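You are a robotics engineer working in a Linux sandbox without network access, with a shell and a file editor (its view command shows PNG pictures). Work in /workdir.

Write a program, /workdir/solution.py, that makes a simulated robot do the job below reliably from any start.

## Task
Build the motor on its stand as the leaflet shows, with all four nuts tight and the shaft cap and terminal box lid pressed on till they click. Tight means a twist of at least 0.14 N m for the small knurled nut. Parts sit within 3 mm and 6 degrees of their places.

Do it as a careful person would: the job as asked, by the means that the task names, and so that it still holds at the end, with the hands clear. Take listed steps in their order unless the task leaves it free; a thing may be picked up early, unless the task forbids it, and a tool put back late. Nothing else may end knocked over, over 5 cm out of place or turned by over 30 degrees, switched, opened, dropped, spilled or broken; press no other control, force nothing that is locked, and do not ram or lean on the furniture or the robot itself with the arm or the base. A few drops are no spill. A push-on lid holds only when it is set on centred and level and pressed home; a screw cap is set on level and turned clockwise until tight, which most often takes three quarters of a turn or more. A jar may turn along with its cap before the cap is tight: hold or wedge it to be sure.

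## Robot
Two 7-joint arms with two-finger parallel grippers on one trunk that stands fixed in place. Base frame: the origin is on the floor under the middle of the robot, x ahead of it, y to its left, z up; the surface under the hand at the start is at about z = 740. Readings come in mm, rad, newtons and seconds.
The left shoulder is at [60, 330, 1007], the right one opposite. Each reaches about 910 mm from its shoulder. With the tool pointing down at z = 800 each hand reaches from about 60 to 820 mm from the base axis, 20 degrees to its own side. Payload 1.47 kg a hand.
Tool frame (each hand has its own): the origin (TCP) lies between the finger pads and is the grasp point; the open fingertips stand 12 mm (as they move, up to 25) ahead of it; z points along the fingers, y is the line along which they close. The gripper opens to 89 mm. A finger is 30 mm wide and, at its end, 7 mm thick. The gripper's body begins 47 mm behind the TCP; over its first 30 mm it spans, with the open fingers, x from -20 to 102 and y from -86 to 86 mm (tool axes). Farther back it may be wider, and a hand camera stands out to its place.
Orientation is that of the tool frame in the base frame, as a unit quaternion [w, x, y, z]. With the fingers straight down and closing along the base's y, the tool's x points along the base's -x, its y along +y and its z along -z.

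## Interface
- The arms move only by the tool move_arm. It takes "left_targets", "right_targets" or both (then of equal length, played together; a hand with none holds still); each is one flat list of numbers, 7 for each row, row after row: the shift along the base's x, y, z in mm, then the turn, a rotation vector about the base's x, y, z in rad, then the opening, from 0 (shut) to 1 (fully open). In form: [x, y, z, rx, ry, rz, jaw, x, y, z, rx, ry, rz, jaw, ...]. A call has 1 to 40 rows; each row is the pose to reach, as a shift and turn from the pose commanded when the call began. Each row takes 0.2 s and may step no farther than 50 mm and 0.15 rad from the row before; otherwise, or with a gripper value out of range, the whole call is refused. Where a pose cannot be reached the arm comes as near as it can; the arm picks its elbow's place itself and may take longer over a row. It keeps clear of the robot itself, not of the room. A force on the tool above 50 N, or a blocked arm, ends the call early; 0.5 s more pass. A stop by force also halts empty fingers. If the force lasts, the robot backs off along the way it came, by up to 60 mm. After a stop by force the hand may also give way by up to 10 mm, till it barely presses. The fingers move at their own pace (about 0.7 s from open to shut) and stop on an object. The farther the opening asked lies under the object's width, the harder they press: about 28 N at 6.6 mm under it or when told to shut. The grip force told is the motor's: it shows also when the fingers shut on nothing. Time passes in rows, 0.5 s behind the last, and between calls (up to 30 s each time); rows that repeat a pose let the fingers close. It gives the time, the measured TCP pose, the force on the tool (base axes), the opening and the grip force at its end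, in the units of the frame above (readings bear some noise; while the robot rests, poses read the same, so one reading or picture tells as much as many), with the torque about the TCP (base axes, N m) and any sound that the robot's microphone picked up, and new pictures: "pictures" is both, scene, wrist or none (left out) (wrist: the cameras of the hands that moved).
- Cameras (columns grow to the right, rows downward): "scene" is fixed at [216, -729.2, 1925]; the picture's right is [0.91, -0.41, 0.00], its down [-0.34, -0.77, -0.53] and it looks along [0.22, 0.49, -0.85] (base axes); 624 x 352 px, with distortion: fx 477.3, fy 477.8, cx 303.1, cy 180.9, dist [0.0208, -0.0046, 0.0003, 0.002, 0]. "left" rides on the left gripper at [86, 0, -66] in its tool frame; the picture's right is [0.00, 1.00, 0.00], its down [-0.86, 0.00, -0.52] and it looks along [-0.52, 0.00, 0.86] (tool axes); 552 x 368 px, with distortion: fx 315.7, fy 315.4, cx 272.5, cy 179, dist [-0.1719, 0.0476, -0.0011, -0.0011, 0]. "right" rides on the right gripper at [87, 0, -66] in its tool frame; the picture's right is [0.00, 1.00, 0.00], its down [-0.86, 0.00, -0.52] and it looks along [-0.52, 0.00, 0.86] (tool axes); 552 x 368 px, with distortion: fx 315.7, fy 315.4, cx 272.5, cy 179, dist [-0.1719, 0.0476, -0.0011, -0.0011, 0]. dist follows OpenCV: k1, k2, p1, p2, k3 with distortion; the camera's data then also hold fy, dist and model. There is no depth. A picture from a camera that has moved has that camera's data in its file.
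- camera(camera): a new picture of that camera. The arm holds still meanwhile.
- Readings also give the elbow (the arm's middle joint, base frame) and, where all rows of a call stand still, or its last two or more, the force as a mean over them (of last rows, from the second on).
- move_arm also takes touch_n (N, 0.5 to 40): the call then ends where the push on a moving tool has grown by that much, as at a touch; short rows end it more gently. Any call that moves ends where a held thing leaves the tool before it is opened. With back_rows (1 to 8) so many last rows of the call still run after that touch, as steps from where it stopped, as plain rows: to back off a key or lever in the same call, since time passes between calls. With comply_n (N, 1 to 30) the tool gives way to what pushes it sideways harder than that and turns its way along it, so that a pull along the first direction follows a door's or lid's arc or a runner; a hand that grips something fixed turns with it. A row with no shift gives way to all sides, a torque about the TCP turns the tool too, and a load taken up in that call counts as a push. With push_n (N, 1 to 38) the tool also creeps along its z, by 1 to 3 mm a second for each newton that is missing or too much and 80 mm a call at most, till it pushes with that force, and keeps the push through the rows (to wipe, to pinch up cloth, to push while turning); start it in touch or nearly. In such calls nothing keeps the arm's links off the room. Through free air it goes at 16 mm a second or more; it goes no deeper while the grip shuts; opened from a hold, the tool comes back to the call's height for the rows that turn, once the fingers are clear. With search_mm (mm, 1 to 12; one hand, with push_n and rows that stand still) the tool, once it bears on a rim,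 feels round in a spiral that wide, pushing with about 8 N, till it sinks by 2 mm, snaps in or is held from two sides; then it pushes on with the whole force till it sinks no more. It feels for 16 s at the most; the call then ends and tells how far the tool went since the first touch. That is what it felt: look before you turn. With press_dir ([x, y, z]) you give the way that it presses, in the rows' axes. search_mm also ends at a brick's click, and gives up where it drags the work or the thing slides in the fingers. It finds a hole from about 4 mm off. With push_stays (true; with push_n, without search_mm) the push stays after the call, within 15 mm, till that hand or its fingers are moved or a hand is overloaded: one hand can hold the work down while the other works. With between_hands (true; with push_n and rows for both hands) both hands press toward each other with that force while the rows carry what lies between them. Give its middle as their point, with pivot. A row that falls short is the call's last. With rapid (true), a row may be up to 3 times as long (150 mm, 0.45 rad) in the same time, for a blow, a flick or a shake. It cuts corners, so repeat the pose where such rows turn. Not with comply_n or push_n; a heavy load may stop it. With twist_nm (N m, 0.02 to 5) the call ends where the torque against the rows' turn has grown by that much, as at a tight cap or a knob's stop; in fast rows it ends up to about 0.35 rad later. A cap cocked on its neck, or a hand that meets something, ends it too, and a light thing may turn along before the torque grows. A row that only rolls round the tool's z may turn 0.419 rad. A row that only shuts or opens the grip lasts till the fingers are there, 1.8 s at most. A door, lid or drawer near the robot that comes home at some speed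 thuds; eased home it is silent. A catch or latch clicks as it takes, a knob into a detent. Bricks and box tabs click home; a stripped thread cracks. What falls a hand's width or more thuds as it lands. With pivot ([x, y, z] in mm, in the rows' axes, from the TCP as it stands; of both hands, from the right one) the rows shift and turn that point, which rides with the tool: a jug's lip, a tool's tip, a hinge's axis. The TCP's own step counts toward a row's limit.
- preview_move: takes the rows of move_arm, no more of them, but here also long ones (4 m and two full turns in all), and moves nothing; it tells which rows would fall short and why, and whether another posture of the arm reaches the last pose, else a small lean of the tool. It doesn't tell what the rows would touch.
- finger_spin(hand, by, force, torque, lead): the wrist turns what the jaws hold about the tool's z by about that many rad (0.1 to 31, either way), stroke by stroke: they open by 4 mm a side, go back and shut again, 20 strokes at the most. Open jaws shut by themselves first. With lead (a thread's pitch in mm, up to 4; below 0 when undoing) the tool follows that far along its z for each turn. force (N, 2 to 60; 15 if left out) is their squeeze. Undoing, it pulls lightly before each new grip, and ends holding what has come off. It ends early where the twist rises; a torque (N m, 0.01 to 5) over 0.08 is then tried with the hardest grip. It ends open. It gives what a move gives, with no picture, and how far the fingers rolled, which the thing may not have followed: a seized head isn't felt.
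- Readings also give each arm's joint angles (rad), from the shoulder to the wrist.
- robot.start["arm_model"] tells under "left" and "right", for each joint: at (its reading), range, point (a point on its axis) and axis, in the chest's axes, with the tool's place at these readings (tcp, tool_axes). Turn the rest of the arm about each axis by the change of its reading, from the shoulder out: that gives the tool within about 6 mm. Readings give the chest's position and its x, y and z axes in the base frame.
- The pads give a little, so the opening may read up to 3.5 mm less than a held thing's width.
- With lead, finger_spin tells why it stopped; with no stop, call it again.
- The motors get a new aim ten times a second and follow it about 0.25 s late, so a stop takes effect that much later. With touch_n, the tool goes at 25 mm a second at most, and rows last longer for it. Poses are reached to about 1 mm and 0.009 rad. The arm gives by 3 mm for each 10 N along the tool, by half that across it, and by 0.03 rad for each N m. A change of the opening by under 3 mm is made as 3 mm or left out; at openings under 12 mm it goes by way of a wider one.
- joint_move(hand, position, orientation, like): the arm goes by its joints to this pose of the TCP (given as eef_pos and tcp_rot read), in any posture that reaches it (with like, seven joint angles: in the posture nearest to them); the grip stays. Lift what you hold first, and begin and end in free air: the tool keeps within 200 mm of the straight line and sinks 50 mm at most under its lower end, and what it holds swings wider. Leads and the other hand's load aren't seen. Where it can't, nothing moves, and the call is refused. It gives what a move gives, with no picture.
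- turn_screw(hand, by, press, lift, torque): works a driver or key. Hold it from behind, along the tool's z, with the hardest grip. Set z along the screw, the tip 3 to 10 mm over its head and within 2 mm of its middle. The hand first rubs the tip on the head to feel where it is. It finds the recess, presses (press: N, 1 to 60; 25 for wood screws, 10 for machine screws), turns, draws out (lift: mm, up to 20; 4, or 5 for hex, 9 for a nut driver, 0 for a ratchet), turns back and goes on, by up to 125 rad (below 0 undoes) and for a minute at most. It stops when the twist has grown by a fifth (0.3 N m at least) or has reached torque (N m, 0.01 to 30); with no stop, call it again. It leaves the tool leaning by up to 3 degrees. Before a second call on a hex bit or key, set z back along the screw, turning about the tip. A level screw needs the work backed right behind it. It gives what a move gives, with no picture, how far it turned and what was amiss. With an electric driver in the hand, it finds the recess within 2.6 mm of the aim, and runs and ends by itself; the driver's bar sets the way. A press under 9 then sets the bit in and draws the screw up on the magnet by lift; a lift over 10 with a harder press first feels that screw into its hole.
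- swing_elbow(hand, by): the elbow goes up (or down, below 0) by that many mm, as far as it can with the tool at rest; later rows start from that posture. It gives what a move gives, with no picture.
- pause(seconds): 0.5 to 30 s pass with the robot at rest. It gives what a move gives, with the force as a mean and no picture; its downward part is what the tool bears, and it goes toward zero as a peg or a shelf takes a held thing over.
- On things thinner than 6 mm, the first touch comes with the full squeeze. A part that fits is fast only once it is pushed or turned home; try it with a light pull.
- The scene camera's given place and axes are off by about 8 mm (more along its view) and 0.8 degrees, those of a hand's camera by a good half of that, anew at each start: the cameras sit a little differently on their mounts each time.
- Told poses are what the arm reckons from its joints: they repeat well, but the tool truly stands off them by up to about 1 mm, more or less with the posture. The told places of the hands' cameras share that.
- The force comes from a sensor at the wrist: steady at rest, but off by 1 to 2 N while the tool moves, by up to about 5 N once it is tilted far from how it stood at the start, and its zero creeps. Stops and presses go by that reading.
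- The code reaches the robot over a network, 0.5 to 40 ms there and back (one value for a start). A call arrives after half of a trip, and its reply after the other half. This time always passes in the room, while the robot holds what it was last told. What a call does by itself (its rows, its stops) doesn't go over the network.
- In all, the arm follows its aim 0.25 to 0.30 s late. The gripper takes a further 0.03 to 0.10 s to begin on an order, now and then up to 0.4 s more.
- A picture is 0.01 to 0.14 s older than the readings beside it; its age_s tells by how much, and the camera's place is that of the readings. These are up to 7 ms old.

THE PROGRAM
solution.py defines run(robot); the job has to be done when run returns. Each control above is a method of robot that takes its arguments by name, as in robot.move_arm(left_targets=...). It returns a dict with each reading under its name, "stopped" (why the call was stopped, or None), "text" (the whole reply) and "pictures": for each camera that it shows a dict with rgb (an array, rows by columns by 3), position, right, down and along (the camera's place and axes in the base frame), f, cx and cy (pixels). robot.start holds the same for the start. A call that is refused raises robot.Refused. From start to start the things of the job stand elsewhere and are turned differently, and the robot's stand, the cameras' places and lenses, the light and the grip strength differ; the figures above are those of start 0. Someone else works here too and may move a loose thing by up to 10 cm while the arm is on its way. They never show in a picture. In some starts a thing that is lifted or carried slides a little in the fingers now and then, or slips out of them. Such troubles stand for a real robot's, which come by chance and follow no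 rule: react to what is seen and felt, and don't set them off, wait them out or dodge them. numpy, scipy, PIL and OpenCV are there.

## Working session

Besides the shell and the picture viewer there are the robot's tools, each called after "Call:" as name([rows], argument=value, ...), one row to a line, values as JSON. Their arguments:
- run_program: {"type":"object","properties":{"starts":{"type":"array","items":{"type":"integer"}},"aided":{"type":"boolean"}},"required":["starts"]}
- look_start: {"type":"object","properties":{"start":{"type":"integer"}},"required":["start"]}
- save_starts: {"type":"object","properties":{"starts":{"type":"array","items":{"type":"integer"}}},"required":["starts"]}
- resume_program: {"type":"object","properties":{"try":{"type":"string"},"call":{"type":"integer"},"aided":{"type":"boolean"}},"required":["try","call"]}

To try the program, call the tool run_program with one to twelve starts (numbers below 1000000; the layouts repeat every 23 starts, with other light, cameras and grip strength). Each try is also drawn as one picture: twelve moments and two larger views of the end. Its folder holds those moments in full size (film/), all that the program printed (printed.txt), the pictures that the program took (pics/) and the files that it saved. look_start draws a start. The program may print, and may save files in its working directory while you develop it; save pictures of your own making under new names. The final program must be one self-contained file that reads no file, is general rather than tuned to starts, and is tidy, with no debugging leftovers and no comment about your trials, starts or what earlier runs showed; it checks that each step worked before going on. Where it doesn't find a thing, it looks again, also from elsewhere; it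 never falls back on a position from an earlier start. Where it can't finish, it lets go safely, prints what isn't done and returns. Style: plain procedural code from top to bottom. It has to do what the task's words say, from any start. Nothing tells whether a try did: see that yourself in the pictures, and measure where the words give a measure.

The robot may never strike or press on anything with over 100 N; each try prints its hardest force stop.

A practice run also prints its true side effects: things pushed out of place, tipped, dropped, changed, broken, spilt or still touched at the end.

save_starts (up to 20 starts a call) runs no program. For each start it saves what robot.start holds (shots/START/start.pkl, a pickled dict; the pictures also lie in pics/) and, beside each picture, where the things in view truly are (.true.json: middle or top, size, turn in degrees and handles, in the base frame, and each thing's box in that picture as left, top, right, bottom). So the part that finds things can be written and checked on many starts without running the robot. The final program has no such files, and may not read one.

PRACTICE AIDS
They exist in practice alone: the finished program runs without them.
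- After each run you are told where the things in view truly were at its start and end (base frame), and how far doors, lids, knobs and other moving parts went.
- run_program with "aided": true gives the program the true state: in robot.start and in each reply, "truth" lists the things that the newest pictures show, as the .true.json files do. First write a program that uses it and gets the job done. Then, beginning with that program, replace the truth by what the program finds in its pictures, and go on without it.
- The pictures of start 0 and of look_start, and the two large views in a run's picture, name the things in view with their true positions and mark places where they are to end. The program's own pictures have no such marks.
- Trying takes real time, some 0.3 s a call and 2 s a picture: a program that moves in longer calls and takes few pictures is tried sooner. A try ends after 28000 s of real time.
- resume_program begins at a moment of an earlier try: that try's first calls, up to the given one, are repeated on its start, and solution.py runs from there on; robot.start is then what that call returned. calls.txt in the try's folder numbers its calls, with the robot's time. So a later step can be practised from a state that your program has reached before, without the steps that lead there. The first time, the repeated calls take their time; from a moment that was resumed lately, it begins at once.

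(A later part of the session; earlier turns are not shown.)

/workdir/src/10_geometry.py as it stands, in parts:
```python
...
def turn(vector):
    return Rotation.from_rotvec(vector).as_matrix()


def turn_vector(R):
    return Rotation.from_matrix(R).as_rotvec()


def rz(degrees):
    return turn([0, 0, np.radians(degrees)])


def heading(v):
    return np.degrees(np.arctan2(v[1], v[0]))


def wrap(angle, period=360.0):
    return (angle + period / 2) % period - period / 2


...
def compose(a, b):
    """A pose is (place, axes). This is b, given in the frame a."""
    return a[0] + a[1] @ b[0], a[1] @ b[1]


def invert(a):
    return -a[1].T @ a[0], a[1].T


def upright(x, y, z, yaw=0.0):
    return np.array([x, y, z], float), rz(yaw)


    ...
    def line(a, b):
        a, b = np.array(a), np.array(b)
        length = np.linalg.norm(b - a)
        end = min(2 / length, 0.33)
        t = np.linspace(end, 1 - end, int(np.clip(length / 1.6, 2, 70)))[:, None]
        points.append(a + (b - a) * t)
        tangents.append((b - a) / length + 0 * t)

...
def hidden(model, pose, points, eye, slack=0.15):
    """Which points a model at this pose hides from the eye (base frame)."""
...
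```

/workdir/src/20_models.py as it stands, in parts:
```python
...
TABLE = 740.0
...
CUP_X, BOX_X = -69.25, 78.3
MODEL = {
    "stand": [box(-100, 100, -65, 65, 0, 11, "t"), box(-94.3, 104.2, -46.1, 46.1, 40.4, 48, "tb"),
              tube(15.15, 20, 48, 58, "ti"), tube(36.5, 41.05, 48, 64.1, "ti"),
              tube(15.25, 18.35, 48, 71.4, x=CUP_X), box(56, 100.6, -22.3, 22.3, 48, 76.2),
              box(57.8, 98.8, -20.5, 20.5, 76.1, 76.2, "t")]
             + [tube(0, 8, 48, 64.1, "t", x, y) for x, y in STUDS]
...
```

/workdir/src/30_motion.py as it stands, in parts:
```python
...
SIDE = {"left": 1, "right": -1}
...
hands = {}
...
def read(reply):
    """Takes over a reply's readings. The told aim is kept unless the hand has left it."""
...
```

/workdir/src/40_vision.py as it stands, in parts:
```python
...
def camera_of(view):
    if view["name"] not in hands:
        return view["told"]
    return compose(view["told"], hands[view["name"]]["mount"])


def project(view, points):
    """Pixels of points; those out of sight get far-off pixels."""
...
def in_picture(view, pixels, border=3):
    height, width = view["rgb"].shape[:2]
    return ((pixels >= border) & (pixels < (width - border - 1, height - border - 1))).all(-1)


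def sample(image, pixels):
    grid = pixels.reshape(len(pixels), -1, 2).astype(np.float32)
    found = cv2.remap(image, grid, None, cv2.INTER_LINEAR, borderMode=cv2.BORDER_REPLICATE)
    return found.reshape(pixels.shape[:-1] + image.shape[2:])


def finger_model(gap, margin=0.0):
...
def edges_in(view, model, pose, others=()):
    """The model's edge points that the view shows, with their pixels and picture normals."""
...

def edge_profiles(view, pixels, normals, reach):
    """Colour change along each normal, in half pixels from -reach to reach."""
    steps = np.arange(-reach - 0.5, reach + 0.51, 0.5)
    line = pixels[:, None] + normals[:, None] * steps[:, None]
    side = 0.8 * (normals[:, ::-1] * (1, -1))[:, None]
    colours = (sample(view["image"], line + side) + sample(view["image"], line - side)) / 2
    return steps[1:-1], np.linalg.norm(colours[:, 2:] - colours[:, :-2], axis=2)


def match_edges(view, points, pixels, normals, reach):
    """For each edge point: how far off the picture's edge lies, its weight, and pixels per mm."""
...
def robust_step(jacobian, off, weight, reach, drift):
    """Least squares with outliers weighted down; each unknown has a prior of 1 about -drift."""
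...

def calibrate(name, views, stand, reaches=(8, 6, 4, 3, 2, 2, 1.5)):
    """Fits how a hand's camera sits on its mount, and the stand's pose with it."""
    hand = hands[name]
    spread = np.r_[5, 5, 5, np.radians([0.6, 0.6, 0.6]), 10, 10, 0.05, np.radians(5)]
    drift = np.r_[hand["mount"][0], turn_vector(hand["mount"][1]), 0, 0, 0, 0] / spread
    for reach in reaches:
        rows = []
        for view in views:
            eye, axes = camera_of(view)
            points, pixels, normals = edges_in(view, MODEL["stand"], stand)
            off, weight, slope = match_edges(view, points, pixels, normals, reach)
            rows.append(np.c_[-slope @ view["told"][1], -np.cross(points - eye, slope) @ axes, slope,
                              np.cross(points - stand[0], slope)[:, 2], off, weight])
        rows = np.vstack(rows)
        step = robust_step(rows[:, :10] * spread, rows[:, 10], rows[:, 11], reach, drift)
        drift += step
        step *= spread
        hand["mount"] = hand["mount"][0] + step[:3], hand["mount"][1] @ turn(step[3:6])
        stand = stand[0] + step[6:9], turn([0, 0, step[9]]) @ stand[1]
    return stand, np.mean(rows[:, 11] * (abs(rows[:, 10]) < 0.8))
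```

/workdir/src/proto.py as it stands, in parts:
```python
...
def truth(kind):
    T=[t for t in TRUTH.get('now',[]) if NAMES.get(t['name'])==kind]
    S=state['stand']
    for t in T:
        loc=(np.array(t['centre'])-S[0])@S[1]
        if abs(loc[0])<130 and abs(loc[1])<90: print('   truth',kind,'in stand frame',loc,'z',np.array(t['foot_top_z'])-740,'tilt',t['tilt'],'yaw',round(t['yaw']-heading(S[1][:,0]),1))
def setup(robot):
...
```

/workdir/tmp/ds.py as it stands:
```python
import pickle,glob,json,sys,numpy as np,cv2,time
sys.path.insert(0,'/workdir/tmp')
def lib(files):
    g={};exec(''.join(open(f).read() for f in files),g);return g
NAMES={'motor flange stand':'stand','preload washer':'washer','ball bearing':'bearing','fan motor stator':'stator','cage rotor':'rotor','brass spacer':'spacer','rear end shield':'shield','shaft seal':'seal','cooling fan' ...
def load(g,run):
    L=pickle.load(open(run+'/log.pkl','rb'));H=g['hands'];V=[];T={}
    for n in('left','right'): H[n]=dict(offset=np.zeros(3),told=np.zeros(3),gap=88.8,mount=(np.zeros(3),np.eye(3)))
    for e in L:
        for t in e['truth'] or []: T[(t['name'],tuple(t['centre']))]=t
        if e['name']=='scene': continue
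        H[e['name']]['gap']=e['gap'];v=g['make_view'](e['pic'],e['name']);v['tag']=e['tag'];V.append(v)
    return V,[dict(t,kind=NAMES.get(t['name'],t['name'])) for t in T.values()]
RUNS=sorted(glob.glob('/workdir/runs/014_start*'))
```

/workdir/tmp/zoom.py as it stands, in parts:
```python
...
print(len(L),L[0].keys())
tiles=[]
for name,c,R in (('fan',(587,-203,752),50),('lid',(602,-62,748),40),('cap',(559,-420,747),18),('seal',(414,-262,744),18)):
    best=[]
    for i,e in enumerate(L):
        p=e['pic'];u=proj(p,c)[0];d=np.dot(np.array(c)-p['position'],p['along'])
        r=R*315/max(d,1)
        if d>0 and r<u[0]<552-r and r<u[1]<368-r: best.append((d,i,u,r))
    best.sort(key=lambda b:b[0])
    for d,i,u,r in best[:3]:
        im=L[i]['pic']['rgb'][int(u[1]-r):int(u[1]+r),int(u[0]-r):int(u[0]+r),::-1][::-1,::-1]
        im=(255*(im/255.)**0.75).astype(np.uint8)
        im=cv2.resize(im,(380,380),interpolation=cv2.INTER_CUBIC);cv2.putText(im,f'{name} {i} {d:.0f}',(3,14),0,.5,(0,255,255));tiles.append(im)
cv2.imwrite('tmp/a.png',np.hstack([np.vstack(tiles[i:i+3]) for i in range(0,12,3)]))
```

View /workdir/tmp/a.png

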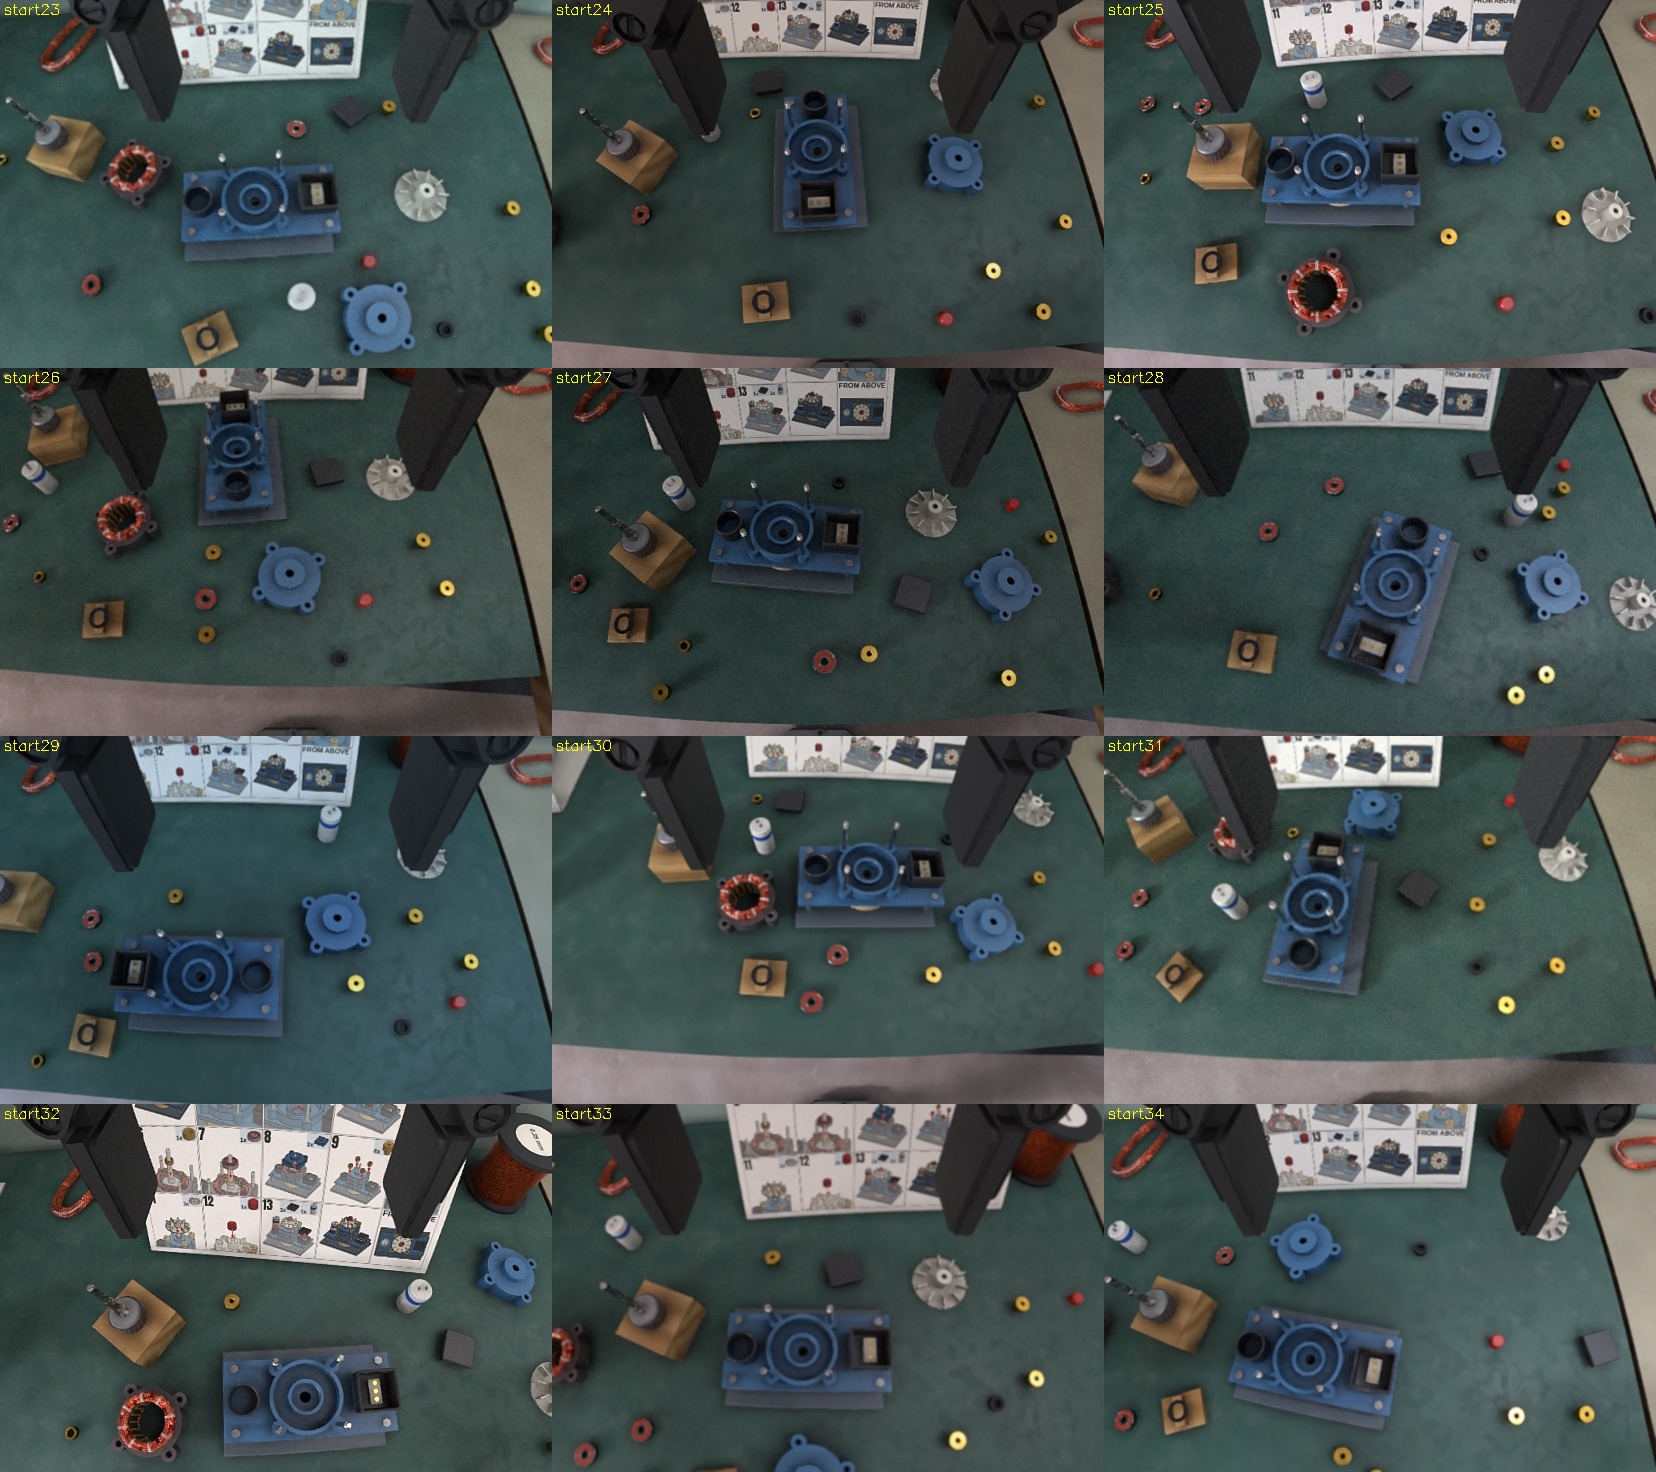

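```bash
cd /workdir/src; python3 - <<'E'
s=open('40_vision.py').read()
s=s.replace('''def edge_profiles(''','''def grid(*ranges):
    """All combinations of the given values, one per row."""
    return np.stack(np.meshgrid(*ranges, indexing="ij"), -1).reshape(-1, len(ranges)).astype(float)


def search(view, model, pose, moves, frame=np.eye(3), pivot=0.0, others=(), blur=1.0):
    """Tries shifts and turns (mm, degrees, in frame) of a model; gives the pose that meets most edges."""
    points, _, normals = edges_in(view, model, pose, others)
    if len(points) < 12:
        return pose
    every = len(points) // 300 + 1
    centre, normals = pose[0] + pivot * pose[1][:, 2], normals[::every]
    shifts, turns = moves[:, :3] @ frame.T, turn(np.radians(moves[:, 3:]) @ frame.T)
    pixels = project(view, (points[::every] - centre) @ turns.transpose(0, 2, 1) + (centre + shifts)[:, None])
    smooth = cv2.GaussianBlur(view["image"], (0, 0), blur)
    change = sum(sample(np.gradient(smooth, axis=1 - k), pixels) * normals[:, k, None] for k in (0, 1))
    change = np.linalg.norm(change, axis=2)
    best = (change / (change + 4)).mean(1).argmax()
    return centre + shifts[best] + turns[best] @ (pose[0] - centre), turns[best] @ pose[1]


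def edge_profiles(''')
i=s.index('def calibrate')
s=s[:i]+'''def calibrate(name, views, stand, stand_spread):
    """Fits how a hand's camera sits on its mount, and the stand's pose with it."""
    hand = hands[name]
    spread = np.r_[5, 5, 5, np.radians([0.6, 0.6, 0.6]), stand_spread, stand_spread, 0.05, np.radians(stand_spread / 2)]
    drift = np.r_[hand["mount"][0], turn_vector(hand["mount"][1]), 0, 0, 0, 0] / spread
    for reach in (20, 8, 4, 3, 2, 2, 1.5):
        rows = []
        for view in views:
            eye, axes = camera_of(view)
            points, pixels, normals = edges_in(view, MODEL["stand"], stand)
            if len(points) < 12:
                continue
            off, weight, slope = match_edges(view, points, pixels, normals, min(reach, 4))
            if reach > 4:
                steps = np.linspace(-reach, reach, 21)
                moves = grid(steps, steps, [0], [0], [0], np.linspace(-reach, reach, 5) / 5)
                seen = compose(search(view, MODEL["stand"], stand, moves, blur=reach / 12), invert(stand))
                off = ((project(view, points @ seen[1].T + seen[0]) - pixels) * normals).sum(1)
                weight = np.ones(len(off))
            rows.append(np.c_[-slope @ view["told"][1], -np.cross(points - eye, slope) @ axes, slope,
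                              np.cross(points - stand[0], slope)[:, 2], off, weight])
        rows = np.vstack(rows)
        step = robust_step(rows[:, :10] * spread, rows[:, 10], rows[:, 11], reach, drift)
        drift += step
        step *= spread
        hand["mount"] = hand["mount"][0] + step[:3], hand["mount"][1] @ turn(step[3:6])
        stand = stand[0] + step[6:9], turn([0, 0, step[9]]) @ stand[1]
    return stand, np.mean(rows[:, 11] * (abs(rows[:, 10]) < 0.8))


'''
open('40_vision.py','w').write(s)
E
cd ..; cat > tmp/cal.py <<'E'
from ds import *
np.set_printoptions(suppress=True,precision=2,linewidth=170)
g=lib(sorted(glob.glob('/workdir/src/[0-4]*.py')));globals().update({k:v for k,v in g.items() if not k.startswith('__')})
out={}
rng=np.random.default_rng(0)
for r in RUNS:
    V,T=load(g,r);t=[t for t in T if t['kind']=='stand'][0];S0=upright(*t['centre'][:2],740,t['yaw']);S0=(S0[0]-2.1*S0[1][:,0],S0[1]);out[r]={}
    for n in('right','left'):
        t0=time.time();S=(S0[0]+np.r_[rng.normal(0,6,2),0],rz(rng.normal(0,2))@S0[1])
        S,q=calibrate(n,[v for v in V if v['name']==n and v['tag'] in('first','stand')],S,10);m=hands[n]['mount']
        print(r[-2:],n,'err',(S[0]-S0[0])[:2],round(wrap(heading(S[1][:,0])-t['yaw']),2),'q',round(q,2),m[0],np.degrees(turn_vector(m[1])),round(time.time()-t0,1));out[r][n]=m;out[r]['S']=S
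pickle.dump(out,open('/workdir/tmp/mounts.pkl','wb'))
E
python3 tmp/cal.py
```

```text
23 right err [-0.41  0.19] -0.52 q 0.69 [  3.18  -3.77 -13.52] [-0.17  0.17 -0.04] 1.3
23 left err [-0.17  0.44] -0.6 q 0.74 [-0.76 -1.84 -8.19] [-0.35 -0.17  0.6 ] 1.2
24 right err [-0.28 -0.39] -0.11 q 0.72 [-4.17 -4.2  -3.87] [ 0.5  -0.25  0.03] 1.3
24 left err [ 0.11 -0.35] -0.12 q 0.74 [  0.99   2.38 -12.54] [ 0.49 -0.14  0.49] 1.2
25 right err [-0.46  0.42] 0.09 q 0.72 [-1.02 -2.79  7.64] [ 0.3   0.25 -0.45] 1.2
25 left err [-0.83  0.61] -0.39 q 0.65 [ 4.27  4.33 -5.25] [ 0.23  0.65 -0.03] 1.1
26 right err [-0.63 -0.3 ] 0.04 q 0.64 [ 2.39 -3.53 -5.65] [0.55 0.32 0.21] 1.1
26 left err [-0.36 -1.03] 0.16 q 0.71 [ 0.94 -0.9  -0.02] [ 0.29 -0.06  0.12] 1.1
27 right err [-0.4   0.44] 0.9 q 0.7 [-1.5  -4.6  -8.58] [ 0.05 -0.08 -0.24] 1.1
27 left err [ 1.32 -0.52] 0.08 q 0.74 [ 0.22 -1.71 -3.59] [-0.3   0.32 -0.09] 1.2
28 right err [-0.99  0.33] 0.16 q 0.68 [ 0.71 -1.13  1.75] [0.45 0.11 0.35] 1.2
28 left err [-1.64  1.  ] 0.49 q 0.69 [-4.1   2.5   4.63] [ 0.04 -0.27 -0.09] 1.1
29 right err [-0.05  0.64] -0.29 q 0.71 [-3.23  2.09  2.91] [-0.66  0.16  0.01] 1.1
29 left err [0.01 1.8 ] -0.12 q 0.74 [ 2.48 -0.77 -4.91] [ 0.17  0.04 -0.24] 1.2
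30 right err [-0.22  1.2 ] 0.03 q 0.64 [-3.18 -0.2  -6.14] [-0.46  0.23 -0.08] 1.2
30 left err [-0.78  0.29] 0.07 q 0.67 [ 2.18  1.45 -7.26] [-0.05 -0.35  0.61] 1.4
31 right err [ 0.52 -0.27] 0.24 q 0.64 [ 4.08 -4.86  3.81] [-0.59  0.53  0.38] 1.2
31 left err [ 0.61 -0.47] 0.33 q 0.72 [-3.6   1.11  5.22] [-0.01  0.08  0.57] 1.2
32 right err [-1.08 -1.02] 0.29 q 0.67 [2.64 0.47 5.91] [-0.08  0.1  -0.01] 1.2
32 left err [-1.26 -1.13] 0.14 q 0.77 [-2.07  1.38 -3.12] [-0.47 -0.52  0.06] 1.2
33 right err [-0.31  0.3 ] -0.24 q 0.67 [-4.35  1.2   1.94] [-0.28 -0.28  0.28] 1.1
33 left err [-0.85  0.85] 0.3 q 0.66 [-2.97 -0.23 -1.04] [-0.47  0.22 -0.07] 1.2
34 right err [ 0.26 -0.79] -0.2 q 0.78 [ 0.56 -1.03 -1.13] [ 0.14 -0.21  0.31] 1.2
34 left err [-0.63 -1.5 ] -0.41 q 0.75 [ 2.88  1.94 -5.66] [0.12 0.12 0.31] 1.2
```

```bash
cd /workdir; cat > tmp/col.py <<'E'
from ds import *
import matplotlib;matplotlib.use('Agg');import matplotlib.pyplot as plt
np.set_printoptions(suppress=True,precision=2,linewidth=170)
g=lib(sorted(glob.glob('/workdir/src/[0-4]*.py')));globals().update({k:v for k,v in g.items() if not k.startswith('__')})
M=pickle.load(open('/workdir/tmp/mounts.pkl','rb'))
def feats(v):
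    im=np.log(cv2.GaussianBlur(v['rgb'].astype(np.float32),(0,0),0.9)+12)
    r,gg,b=im.transpose(2,0,1);f=np.dstack([r-gg,b-gg,gg])
    m=(f[...,0]<-0.15)&(f[...,1]<0.15)&(f[...,1]<-f[...,0]*0.5)
    ref=np.median(f[m],0);return f-ref,ref,m.mean()
TOP={'washer':(11,13,2),'bearing':(9,11.5,9),'stator':(26,33,42),'rotor':(9,17,67),'spacer':(6.6,7.4,8),'shield':(22,36,25),'seal':(6.5,9,8),'fan':(14,36,4),'capacitor':(8,13,55),'nut':(5,8.5,21),'lid':(0,18,15.5),'cap':(0,6,15),'stand':(43,45,48)}
D={k:[] for k in list(TOP)+['table','rest','holder']};rng=np.random.default_rng(0)
for r in RUNS:
    V,T=load(g,r)
    for n in SIDE: hands[n]['mount']=M[r][n]
    refs=[]
    for v in V:
        f,ref,share=feats(v);refs.append(np.r_[ref,share])
        for t in T:
            if t['kind'] not in TOP: continue
            L=[(t['kind'],TOP[t['kind']])]
            if t['kind']=='washer': L.append(('rest',(20,23,-10)))
            if t['kind']=='rotor': L.append(('holder',(30,38,41)))
            if t['kind'] in('nut','seal','cap','spacer'): L.append(('table',(15,25,0)))
            for k,(a,b,z) in L:
                ang=rng.uniform(0,7,12);rr=rng.uniform(a,b,12);P=np.c_[t['centre'][0]+rr*np.cos(ang),t['centre'][1]+rr*np.sin(ang),0*ang+t['foot_top_z'][0]+z]
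                u=project(v,P);ok=in_picture(v,u)&~hidden(finger_model(88.8,6),v['tool'],P,camera_of(v)[0])
                if ok.any(): D[k].append(sample(f,u[ok]))
    refs=np.array(refs);print(r[-2:],refs[:8].mean(0),refs[:8].std(0),refs[8:].mean(0),refs[:,3].min().round(2))
fig,ax=plt.subplots(4,8,figsize=(20,10));ax=ax.ravel()
for i,(k,d) in enumerate(D.items()):
    d=np.vstack(d);print(k,len(d),*np.percentile(d,[10,50,90],axis=0).T)
    for j,c in((0,1),(1,2)):
        a=ax[2*i+j];a.plot(d[:,0],d[:,c],'.',ms=1.5,alpha=.4);a.set_xlim(-.6,1.8);a.set_ylim((-1.5,.9) if c==1 else (-1.5,1.5));a.set_title(k+(' b' if c==1 else ' l'),fontsize=9);a.grid();a.tick_params(labelsize=7)
plt.tight_layout();plt.savefig('/workdir/tmp/a.png',dpi=80)
E
python3 tmp/col.py
```

```text
Traceback (most recent call last):
  File "/workdir/tmp/col.py", line 2, in <module>
    import matplotlib;matplotlib.use('Agg');import matplotlib.pyplot as plt
    ^^^^^^^^^^^^^^^^^
ModuleNotFoundError: No module named 'matplotlib'
```

```bash
cd /workdir; python3 - <<'E'
s=open('tmp/col.py').read()
s=s.replace("import matplotlib;matplotlib.use('Agg');import matplotlib.pyplot as plt\n","")
i=s.index('fig,ax')
s=s[:i]+'''tiles=[]
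for i,(k,d) in enumerate(D.items()):
    d=np.vstack(d);print(k,len(d),*np.percentile(d,[10,50,90],axis=0).T)
    for c,top in((1,.9),(2,1.5)):
        im=np.full((200,200,3),255,np.uint8);S=80
        for t in np.arange(-1.5,2,.5):
            x=int((t+.6)*S);y=int((top-t)*S);col=(120,120,120) if t==0 else (220,220,220);cv2.line(im,(x,0),(x,199),col);cv2.line(im,(0,y),(199,y),col)
        for x,y in zip((d[:,0]+.6)*S,(top-d[:,c])*S):
            if 0<=x<200 and 0<=y<200: im[int(y),int(x)]=im[int(y),int(x)]*np.array([.9,.35,.35])
        cv2.putText(im,k+(' b' if c==1 else ' l'),(60,12),0,.45,(0,0,200));cv2.rectangle(im,(0,0),(199,199),(0,0,0));tiles.append(im)
cv2.imwrite('/workdir/tmp/a.png',np.vstack([np.hstack(tiles[i:i+8]) for i in range(0,32,8)]))
'''
open('tmp/col.py','w').write(s)
E
python3 tmp/col.py
```

```text
23 [-0.31 -0.03  4.54  0.56] [0.01 0.   0.04 0.05] [-0.26 -0.07  4.47  0.56] 0.48
24 [-0.25 -0.03  4.36  0.53] [0.01 0.   0.05 0.06] [-0.22 -0.05  4.36  0.53] 0.42
25 [-0.24 -0.04  4.45  0.49] [0.01 0.   0.06 0.06] [-0.26 -0.05  4.48  0.53] 0.4
26 [-0.2  -0.09  4.29  0.44] [0.01 0.   0.03 0.04] [-0.24 -0.06  4.36  0.51] 0.37
27 [-0.24 -0.05  4.17  0.5 ] [0.01 0.   0.05 0.06] [-0.24 -0.04  4.32  0.52] 0.41
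28 [-0.26  0.01  4.37  0.52] [0.01 0.01 0.05 0.07] [-0.27 -0.02  4.47  0.57] 0.41
29 [-0.37  0.05  4.44  0.52] [0.01 0.   0.04 0.07] [-0.3  -0.01  4.61  0.55] 0.43
30 [-0.21 -0.06  4.51  0.46] [0.01 0.   0.05 0.03] [-0.26 -0.04  4.54  0.53] 0.4
31 [-0.26 -0.07  4.61  0.52] [0.01 0.   0.06 0.05] [-0.29 -0.03  4.49  0.54] 0.43
32 [-0.23 -0.05  4.4   0.49] [0.01 0.   0.07 0.03] [-0.23 -0.06  4.5   0.5 ] 0.43
33 [-0.21 -0.05  4.48  0.49] [0.01 0.   0.06 0.04] [-0.23 -0.07  4.42  0.53] 0.41
34 [-0.29 -0.02  4.65  0.52] [0.01 0.   0.06 0.05] [-0.25 -0.03  4.66  0.53] 0.45
washer 1154 [0.2  0.28 0.4 ] [-0.07  0.08  0.16] [-0.65 -0.39  0.13]
bearing 2136 [0.67 0.9  1.04] [-0.06 -0.03  0.01] [-0.27 -0.15  0.06]
stator 783 [0.56 0.92 1.08] [-0.18 -0.1  -0.02] [-0.47 -0.11  0.37]
rotor 760 [0.24 0.26 0.28] [0.03 0.07 0.09] [-0.04  0.32  0.53]
spacer 965 [0.32 0.42 0.45] [-0.56 -0.46 -0.3 ] [-0.19  0.1   0.34]
shield 1137 [-0.12 -0.06  0.02] [0.27 0.31 0.34] [-0.01  0.17  0.32]
seal 1067 [0.16 0.22 0.26] [0.05 0.07 0.09] [-0.7  -0.51 -0.36]
fan 798 [0.26 0.28 0.29] [-0.01  0.    0.01] [0.3 0.5 0.7]
capacitor 945 [0.24 0.26 0.28] [0.02 0.04 0.04] [0.65 0.79 0.87]
nut 3802 [0.32 0.46 0.49] [-0.72 -0.65 -0.44] [0.16 0.46 0.94]
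lid 884 [0.23 0.25 0.27] [0.07 0.08 0.09] [-0.39 -0.29  0.06]
cap 811 [0.86 1.07 1.26] [-0.01  0.03  0.06] [-0.38 -0.16  0.12]
stand 1836 [-0.24 -0.08  0.08] [0.23 0.31 0.38] [-0.71 -0.21  0.16]
table 7056 [-0.03  0.03  0.24] [-0.15  0.    0.03] [-0.2  -0.02  0.15]
rest 1200 [0.34 0.47 0.51] [-0.31 -0.25 -0.01] [-0.25  0.09  0.36]
holder 875 [0.28 0.48 0.51] [-0.32 -0.28  0.04] [0.04 0.24 0.4 ]
```

View /workdir/tmp/a.png

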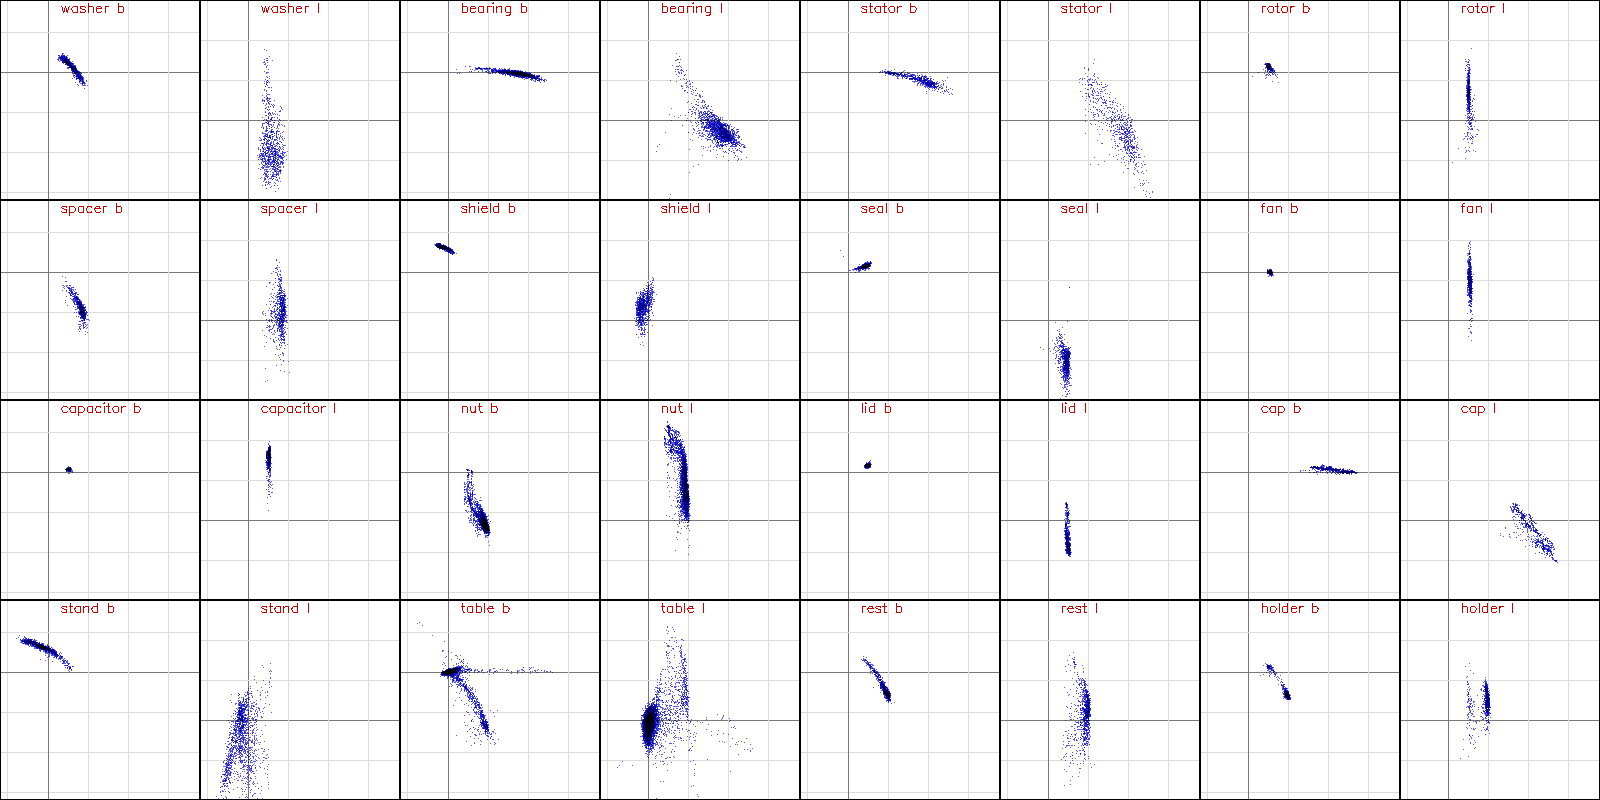

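```bash
cd /workdir/src; cat > 50_finding.py <<'E'
# ---------------------------------------------------------------- finding things by their colours

# Ranges of log red/green, log blue/green and log green, each less that of the table.
COLOURS = {
    "table": ((-0.14, 0.12), (-0.11, 0.11), (-9, 9)),
    "blue": ((-0.5, 0.12), (0.17, 0.7), (-9, 9)),
    "red": ((0.58, 9), (-0.25, 0.14), (-9, 9)),
    "brass": ((0.2, 0.58), (-9, -0.27), (-9, 9)),
    "wood": ((0.36, 0.6), (-0.42, -0.15), (-9, 9)),
    "dark": ((0.14, 0.38), (-0.06, 0.18), (-9, 0.2)),
    "white": ((0.17, 0.36), (-0.08, 0.1), (0.15, 9)),
    "grey": ((0.16, 0.36), (-0.06, 0.16), (-9, 9)),
}

# How a part shows from above: rings (colour, height, radii), and the radius outside which the table shows.
LOOKS = {
    "stator": ([("red", 42, 26, 33), ("no red", 42, 0, 18)], 54),
    "shield": ([("blue", 25, 10, 38)], 54),
    "rotor": ([("grey", 76, 9, 19), ("wood", 50, 30, 38)], 58),
    "fan": ([("white", 6, 0, 36)], 41),
    "washer": ([("dark", 20, 10.5, 13.5), ("wood", 10, 17, 23)], 40),
    "lid": ([("dark", 15.5, 0, 20)], 33),
    "capacitor": ([("white", 55, 0, 13)], 17),
    "bearing": ([("red", 9, 8.5, 12), ("no red", 9, 0, 4.5)], 16),
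    "cap": ([("red", 15, 0, 7)], 11),
    "nut": ([("brass", 21, 4.5, 9)], 12),
    "spacer": ([("brass", 8, 6, 8), ("no brass", 8, 0, 3.5)], 10),
    "seal": ([("dark", 8, 6, 9.5)], 12),
}


def colour_map(view, colour):
    """How well each pixel has this colour, from 0 to 1."""
    if colour.startswith("no "):
        return 1 - colour_map(view, colour[3:])
    red, green, blue = cv2.split(np.log(cv2.GaussianBlur(view["image"], (0, 0), 0.6) + 12))
    tones = np.dstack([red - green, blue - green, green])
    hand = hands[view["name"]]
    if "table tone" not in hand:
        hand["table tone"] = np.median(tones[(red - green < -0.15) & (blue - green < 0.15)], axis=0)
    low, high = np.transpose(COLOURS[colour]) + hand["table tone"]
    return np.clip(0.5 + np.minimum(tones - low, high - tones) / (0.06, 0.06, 0.2), 0, 1).min(2).astype(np.float32)


def clear_of_fingers(view):
    """1 for the pixels in which no finger shows."""
    mask = np.ones(view["rgb"].shape[:2], np.float32)
    for _, _, size in finger_model(view["gap"], 3.0):
        corners = grid(size[0:2], size[2:4], (-35, size[5])) @ view["tool"][1].T + view["tool"][0]
        cv2.fillConvexPoly(mask, cv2.convexHull(project(view, corners).astype(np.int32)), 0)
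    return mask


def seen_at(view, image, points):
    """An image's values at points in the room, and whether the view shows each point."""
    pixels = project(view, points)
    return sample(image, pixels), in_picture(view, pixels) * sample(clear_of_fingers(view), pixels)


def plan_points(centre, half_sizes, step):
    """A level grid of points about centre, as rows by columns by 3."""
    x, y = (np.arange(-half, half + 0.1, step) for half in half_sizes)
    return (grid(x, y, [0]) + (centre[0], centre[1], TABLE)).reshape(len(x), len(y), 3)


def plan_of(views, colour, points):
    """How well the points have this colour, as a mean over the views; steep and near ones count more."""
    total, weights = 0.0, 1e-9
    for view in views:
        value, shown = seen_at(view, colour_map(view, colour), points)
        ray = camera_of(view)[0] - points
        weight = shown * 1e4 * ray[..., 2] ** 4 / np.sum(ray * ray, axis=-1) ** 3
        total, weights = total + weight * value, weights + weight
    return total / weights


def seen_free(views, points, margin=1):
    """How surely points lie in free air: some view shows the bare table behind them."""
    free = 0.0
    for view in views:
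        table = cv2.erode(colour_map(view, "table"), np.ones((2 * margin + 1,) * 2, np.uint8))
        value, shown = seen_at(view, table, points)
        free = np.maximum(free, value * shown)
    return free


def mean_under(plan, mask):
    return cv2.filter2D(plan.astype(np.float32), -1, mask.astype(np.float32) / mask.sum())


def find_stand(views):
    """The stand's rough pose and how well it shows: a blue plate with a dark box and cup on it."""
    points = plan_points((570, 0), (380, 380), 4.0)
    blue = plan_of(views, "blue", points + (0, 0, 55))
    around = plan_points((0, 0), (132, 132), 4.0)
    best = 0.0, None
    for yaw in range(0, 360, 4):
        x, y, _ = np.moveaxis(around @ rz(yaw), -1, 0)
        plate, rim = (abs(x - 5) < 99) & (abs(y) < 46), (abs(x - 5) < 115) & (abs(y) < 62)
        dark = (abs(x - BOX_X) < 23) & (abs(y) < 23) | (np.hypot(x - CUP_X, y) < 18)
        score = mean_under(blue, plate & ~dark) - mean_under(blue, rim & ~plate) / 2 - mean_under(blue, dark) / 3
        if score.max() > best[0]:
            best = score.max(), upright(*points.reshape(-1, 3)[score.argmax()], yaw)
    return best


def find_parts(views, kinds, centre, half_sizes, step=2.0):
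    """For each kind, the places (score, place) at which the views show such a part, best first."""
    points = plan_points(centre, half_sizes, step)
    free = seen_free(views, points, 0)
    found = {}
    for kind in kinds:
        rings, clear = LOOKS[kind]
        size = step * np.ceil((clear + 6) / step)
        radius = np.linalg.norm(plan_points((0, 0), (size, size), step)[..., :2], axis=2)
        score = mean_under(free, (radius > clear + 1) & (radius < clear + 6))
        for colour, height, inner, outer in rings:
            score = score * mean_under(plan_of(views, colour, points + (0, 0, height)), (radius >= inner) & (radius <= outer))
        peaks = (score > 0.12) & (score == ndimage.maximum_filter(score, int(2 * clear / step)))
        found[kind] = sorted(zip(score[peaks], points[peaks]), key=lambda spot: -spot[0])
    return found


E
cd ..; cat > tmp/det.py <<'E'
from ds import *
np.set_printoptions(suppress=True,precision=2,linewidth=170)
g=lib(sorted(glob.glob('/workdir/src/[0-5]*.py')));globals().update({k:v for k,v in g.items() if not k.startswith('__')})
M=pickle.load(open('/workdir/tmp/mounts.pkl','rb'))
for r in RUNS:
    V,T=load(g,r);S=M[r]['S'];t0=time.time();txt=''
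    for v in V:
        if v['tag']=='first': q,P=find_stand([v]);txt+=f" stand {q:.2f} {np.linalg.norm((P[0]-S[0])[:2]):.0f} {wrap(heading(P[1][:,0])-heading(S[1][:,0])):.0f}"
    for n in SIDE: hands[n]['mount']=M[r][n]
    t1=time.time();F=find_parts(V,LOOKS,S[0]-(30,0,0),(350,560));print(r[-2:],txt,round(t1-t0,1),round(time.time()-t1,1));txt=''
    for k,L in F.items():
        tr=[t for t in T if t['kind']==k];n={'nut':4,'bearing':2}.get(k,1)
        d=[min([np.linalg.norm((p-t['centre'])[:2]) for t in tr] or [-1]) for s,p in L]
        txt+=f" {k[:5]} "+','.join(f"{s*100:.0f}"+('' if 0<=e<3.5 else '?' if e<0 else f'({e:.0f})') for (s,p),e in zip(L[:n],d))+'|'+(f"{L[n][0]*100:.0f}" if len(L)>n else '')
    print('  ',txt)
E
python3 tmp/det.py
```

```text
23  stand 0.72 8 3 stand 0.76 2 3 1.1 11.0
    stato 81|38 shiel 97|38 rotor 82| fan 95|41 washe 70| lid 100|41 capac 100|99 beari 93,91|36 cap 99|63 nut 99,88,85,84|55 space 25(674)|24 seal 95|66
24  stand 0.71 9 1 stand 0.76 4 1 1.0 9.9
    stato 65|39 shiel 100|39 rotor 87| fan 95|41 washe 66| lid 100|36 capac 100|100 beari 93,79|28 cap 94|66 nut 99,98,86,85|47 space 51|25 seal 98|68
25  stand 0.69 6 -1 stand 0.71 12 3 1.0 8.4
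    stato 76|43 shiel 100|38 rotor 89| fan 92|40 washe 45| lid 100|43 capac 100(493)|99 beari 94,78|24 cap 92|64 nut 100,99,85,75|49 space 24(462)|23 seal 96|66
26  stand 0.47 9 3 stand 0.71 4 -1 1.0 9.5
    stato 80|42 shiel 100|44 rotor 68| fan 97|40 washe 36| lid 86(5)|43 capac 88|87 beari 92,85|31 cap 93|73 nut 100,100,99,91|64 space 56|29 seal 97|63
27  stand 0.71 1 4 stand 0.70 5 4 0.9 8.2
    stato 71|38 shiel 99|39 rotor 85| fan 86|40 washe 50| lid 95(4)|37 capac 100|90 beari 94,85|35 cap 92|59 nut 99,98,90,89|40 space 37|25 seal 96|68
28  stand 0.76 5 -0 stand 0.78 6 -0 1.0 9.7
    stato 71(4)|19 shiel 99|38 rotor 53| fan 81|74 washe 57| lid 99|40 capac 100(162)|100 beari 95,89|23 cap 73|56 nut 89,86,81,78|56 space 47|26 seal 98|68
29  stand 0.76 9 -1 stand 0.81 3 -1 1.0 9.2
    stato 74|13 shiel 100|39 rotor 75| fan 91|65 washe 60| lid 100|34 capac 100(98)|100 beari 96,93|22 cap 93|53 nut 100,100,99,77|49 space 46|29 seal 95|67
30  stand 0.69 7 2 stand 0.70 7 2 1.0 10.9
    stato 79|46 shiel 100|38 rotor 83| fan 87|44 washe 49| lid 100|36 capac 100|98 beari 97,94|36 cap 87|67 nut 100,100,100,85|58 space 27(385)|24 seal 98|69
31  stand 0.77 8 -0 stand 0.79 8 -0 1.0 9.5
    stato 74|24 shiel 90(5)|38 rotor 60| fan 86(4)|39 washe 54| lid 100?|43 capac 100(217)|100 beari 95,92|23 cap 72(12)|57 nut 100,100,100,100|55 space 37|24 seal 99|64
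32  stand 0.78 3 -1 stand 0.76 7 -1 1.0 11.1
    stato 82|42 shiel 88(8)|40 rotor 85| fan 96|40 washe 54| lid 97|46 capac 100|97 beari 98,77|24 cap 95|63 nut 100,100,99,80|51 space 63|24 seal 95|73
33  stand 0.78 7 -1 stand 0.79 5 -1 1.0 8.8
    stato 80|44 shiel 98|38 rotor 90| fan 94|73 washe 53| lid 100?|45 capac 100(205)|100 beari 86,84|25 cap 79|58 nut 100,100,99,68|41 space 26(544)|25 seal 96|67
34  stand 0.75 1 0 stand 0.80 5 0 1.1 11.7
    stato 77|17 shiel 99|39 rotor 91| fan 85(4)|72 washe 65| lid 86?|35 capac 100(433)|100 beari 98,93|22 cap 100|50 nut 100,96,68,67|60 space 39|28 seal 93|65
```

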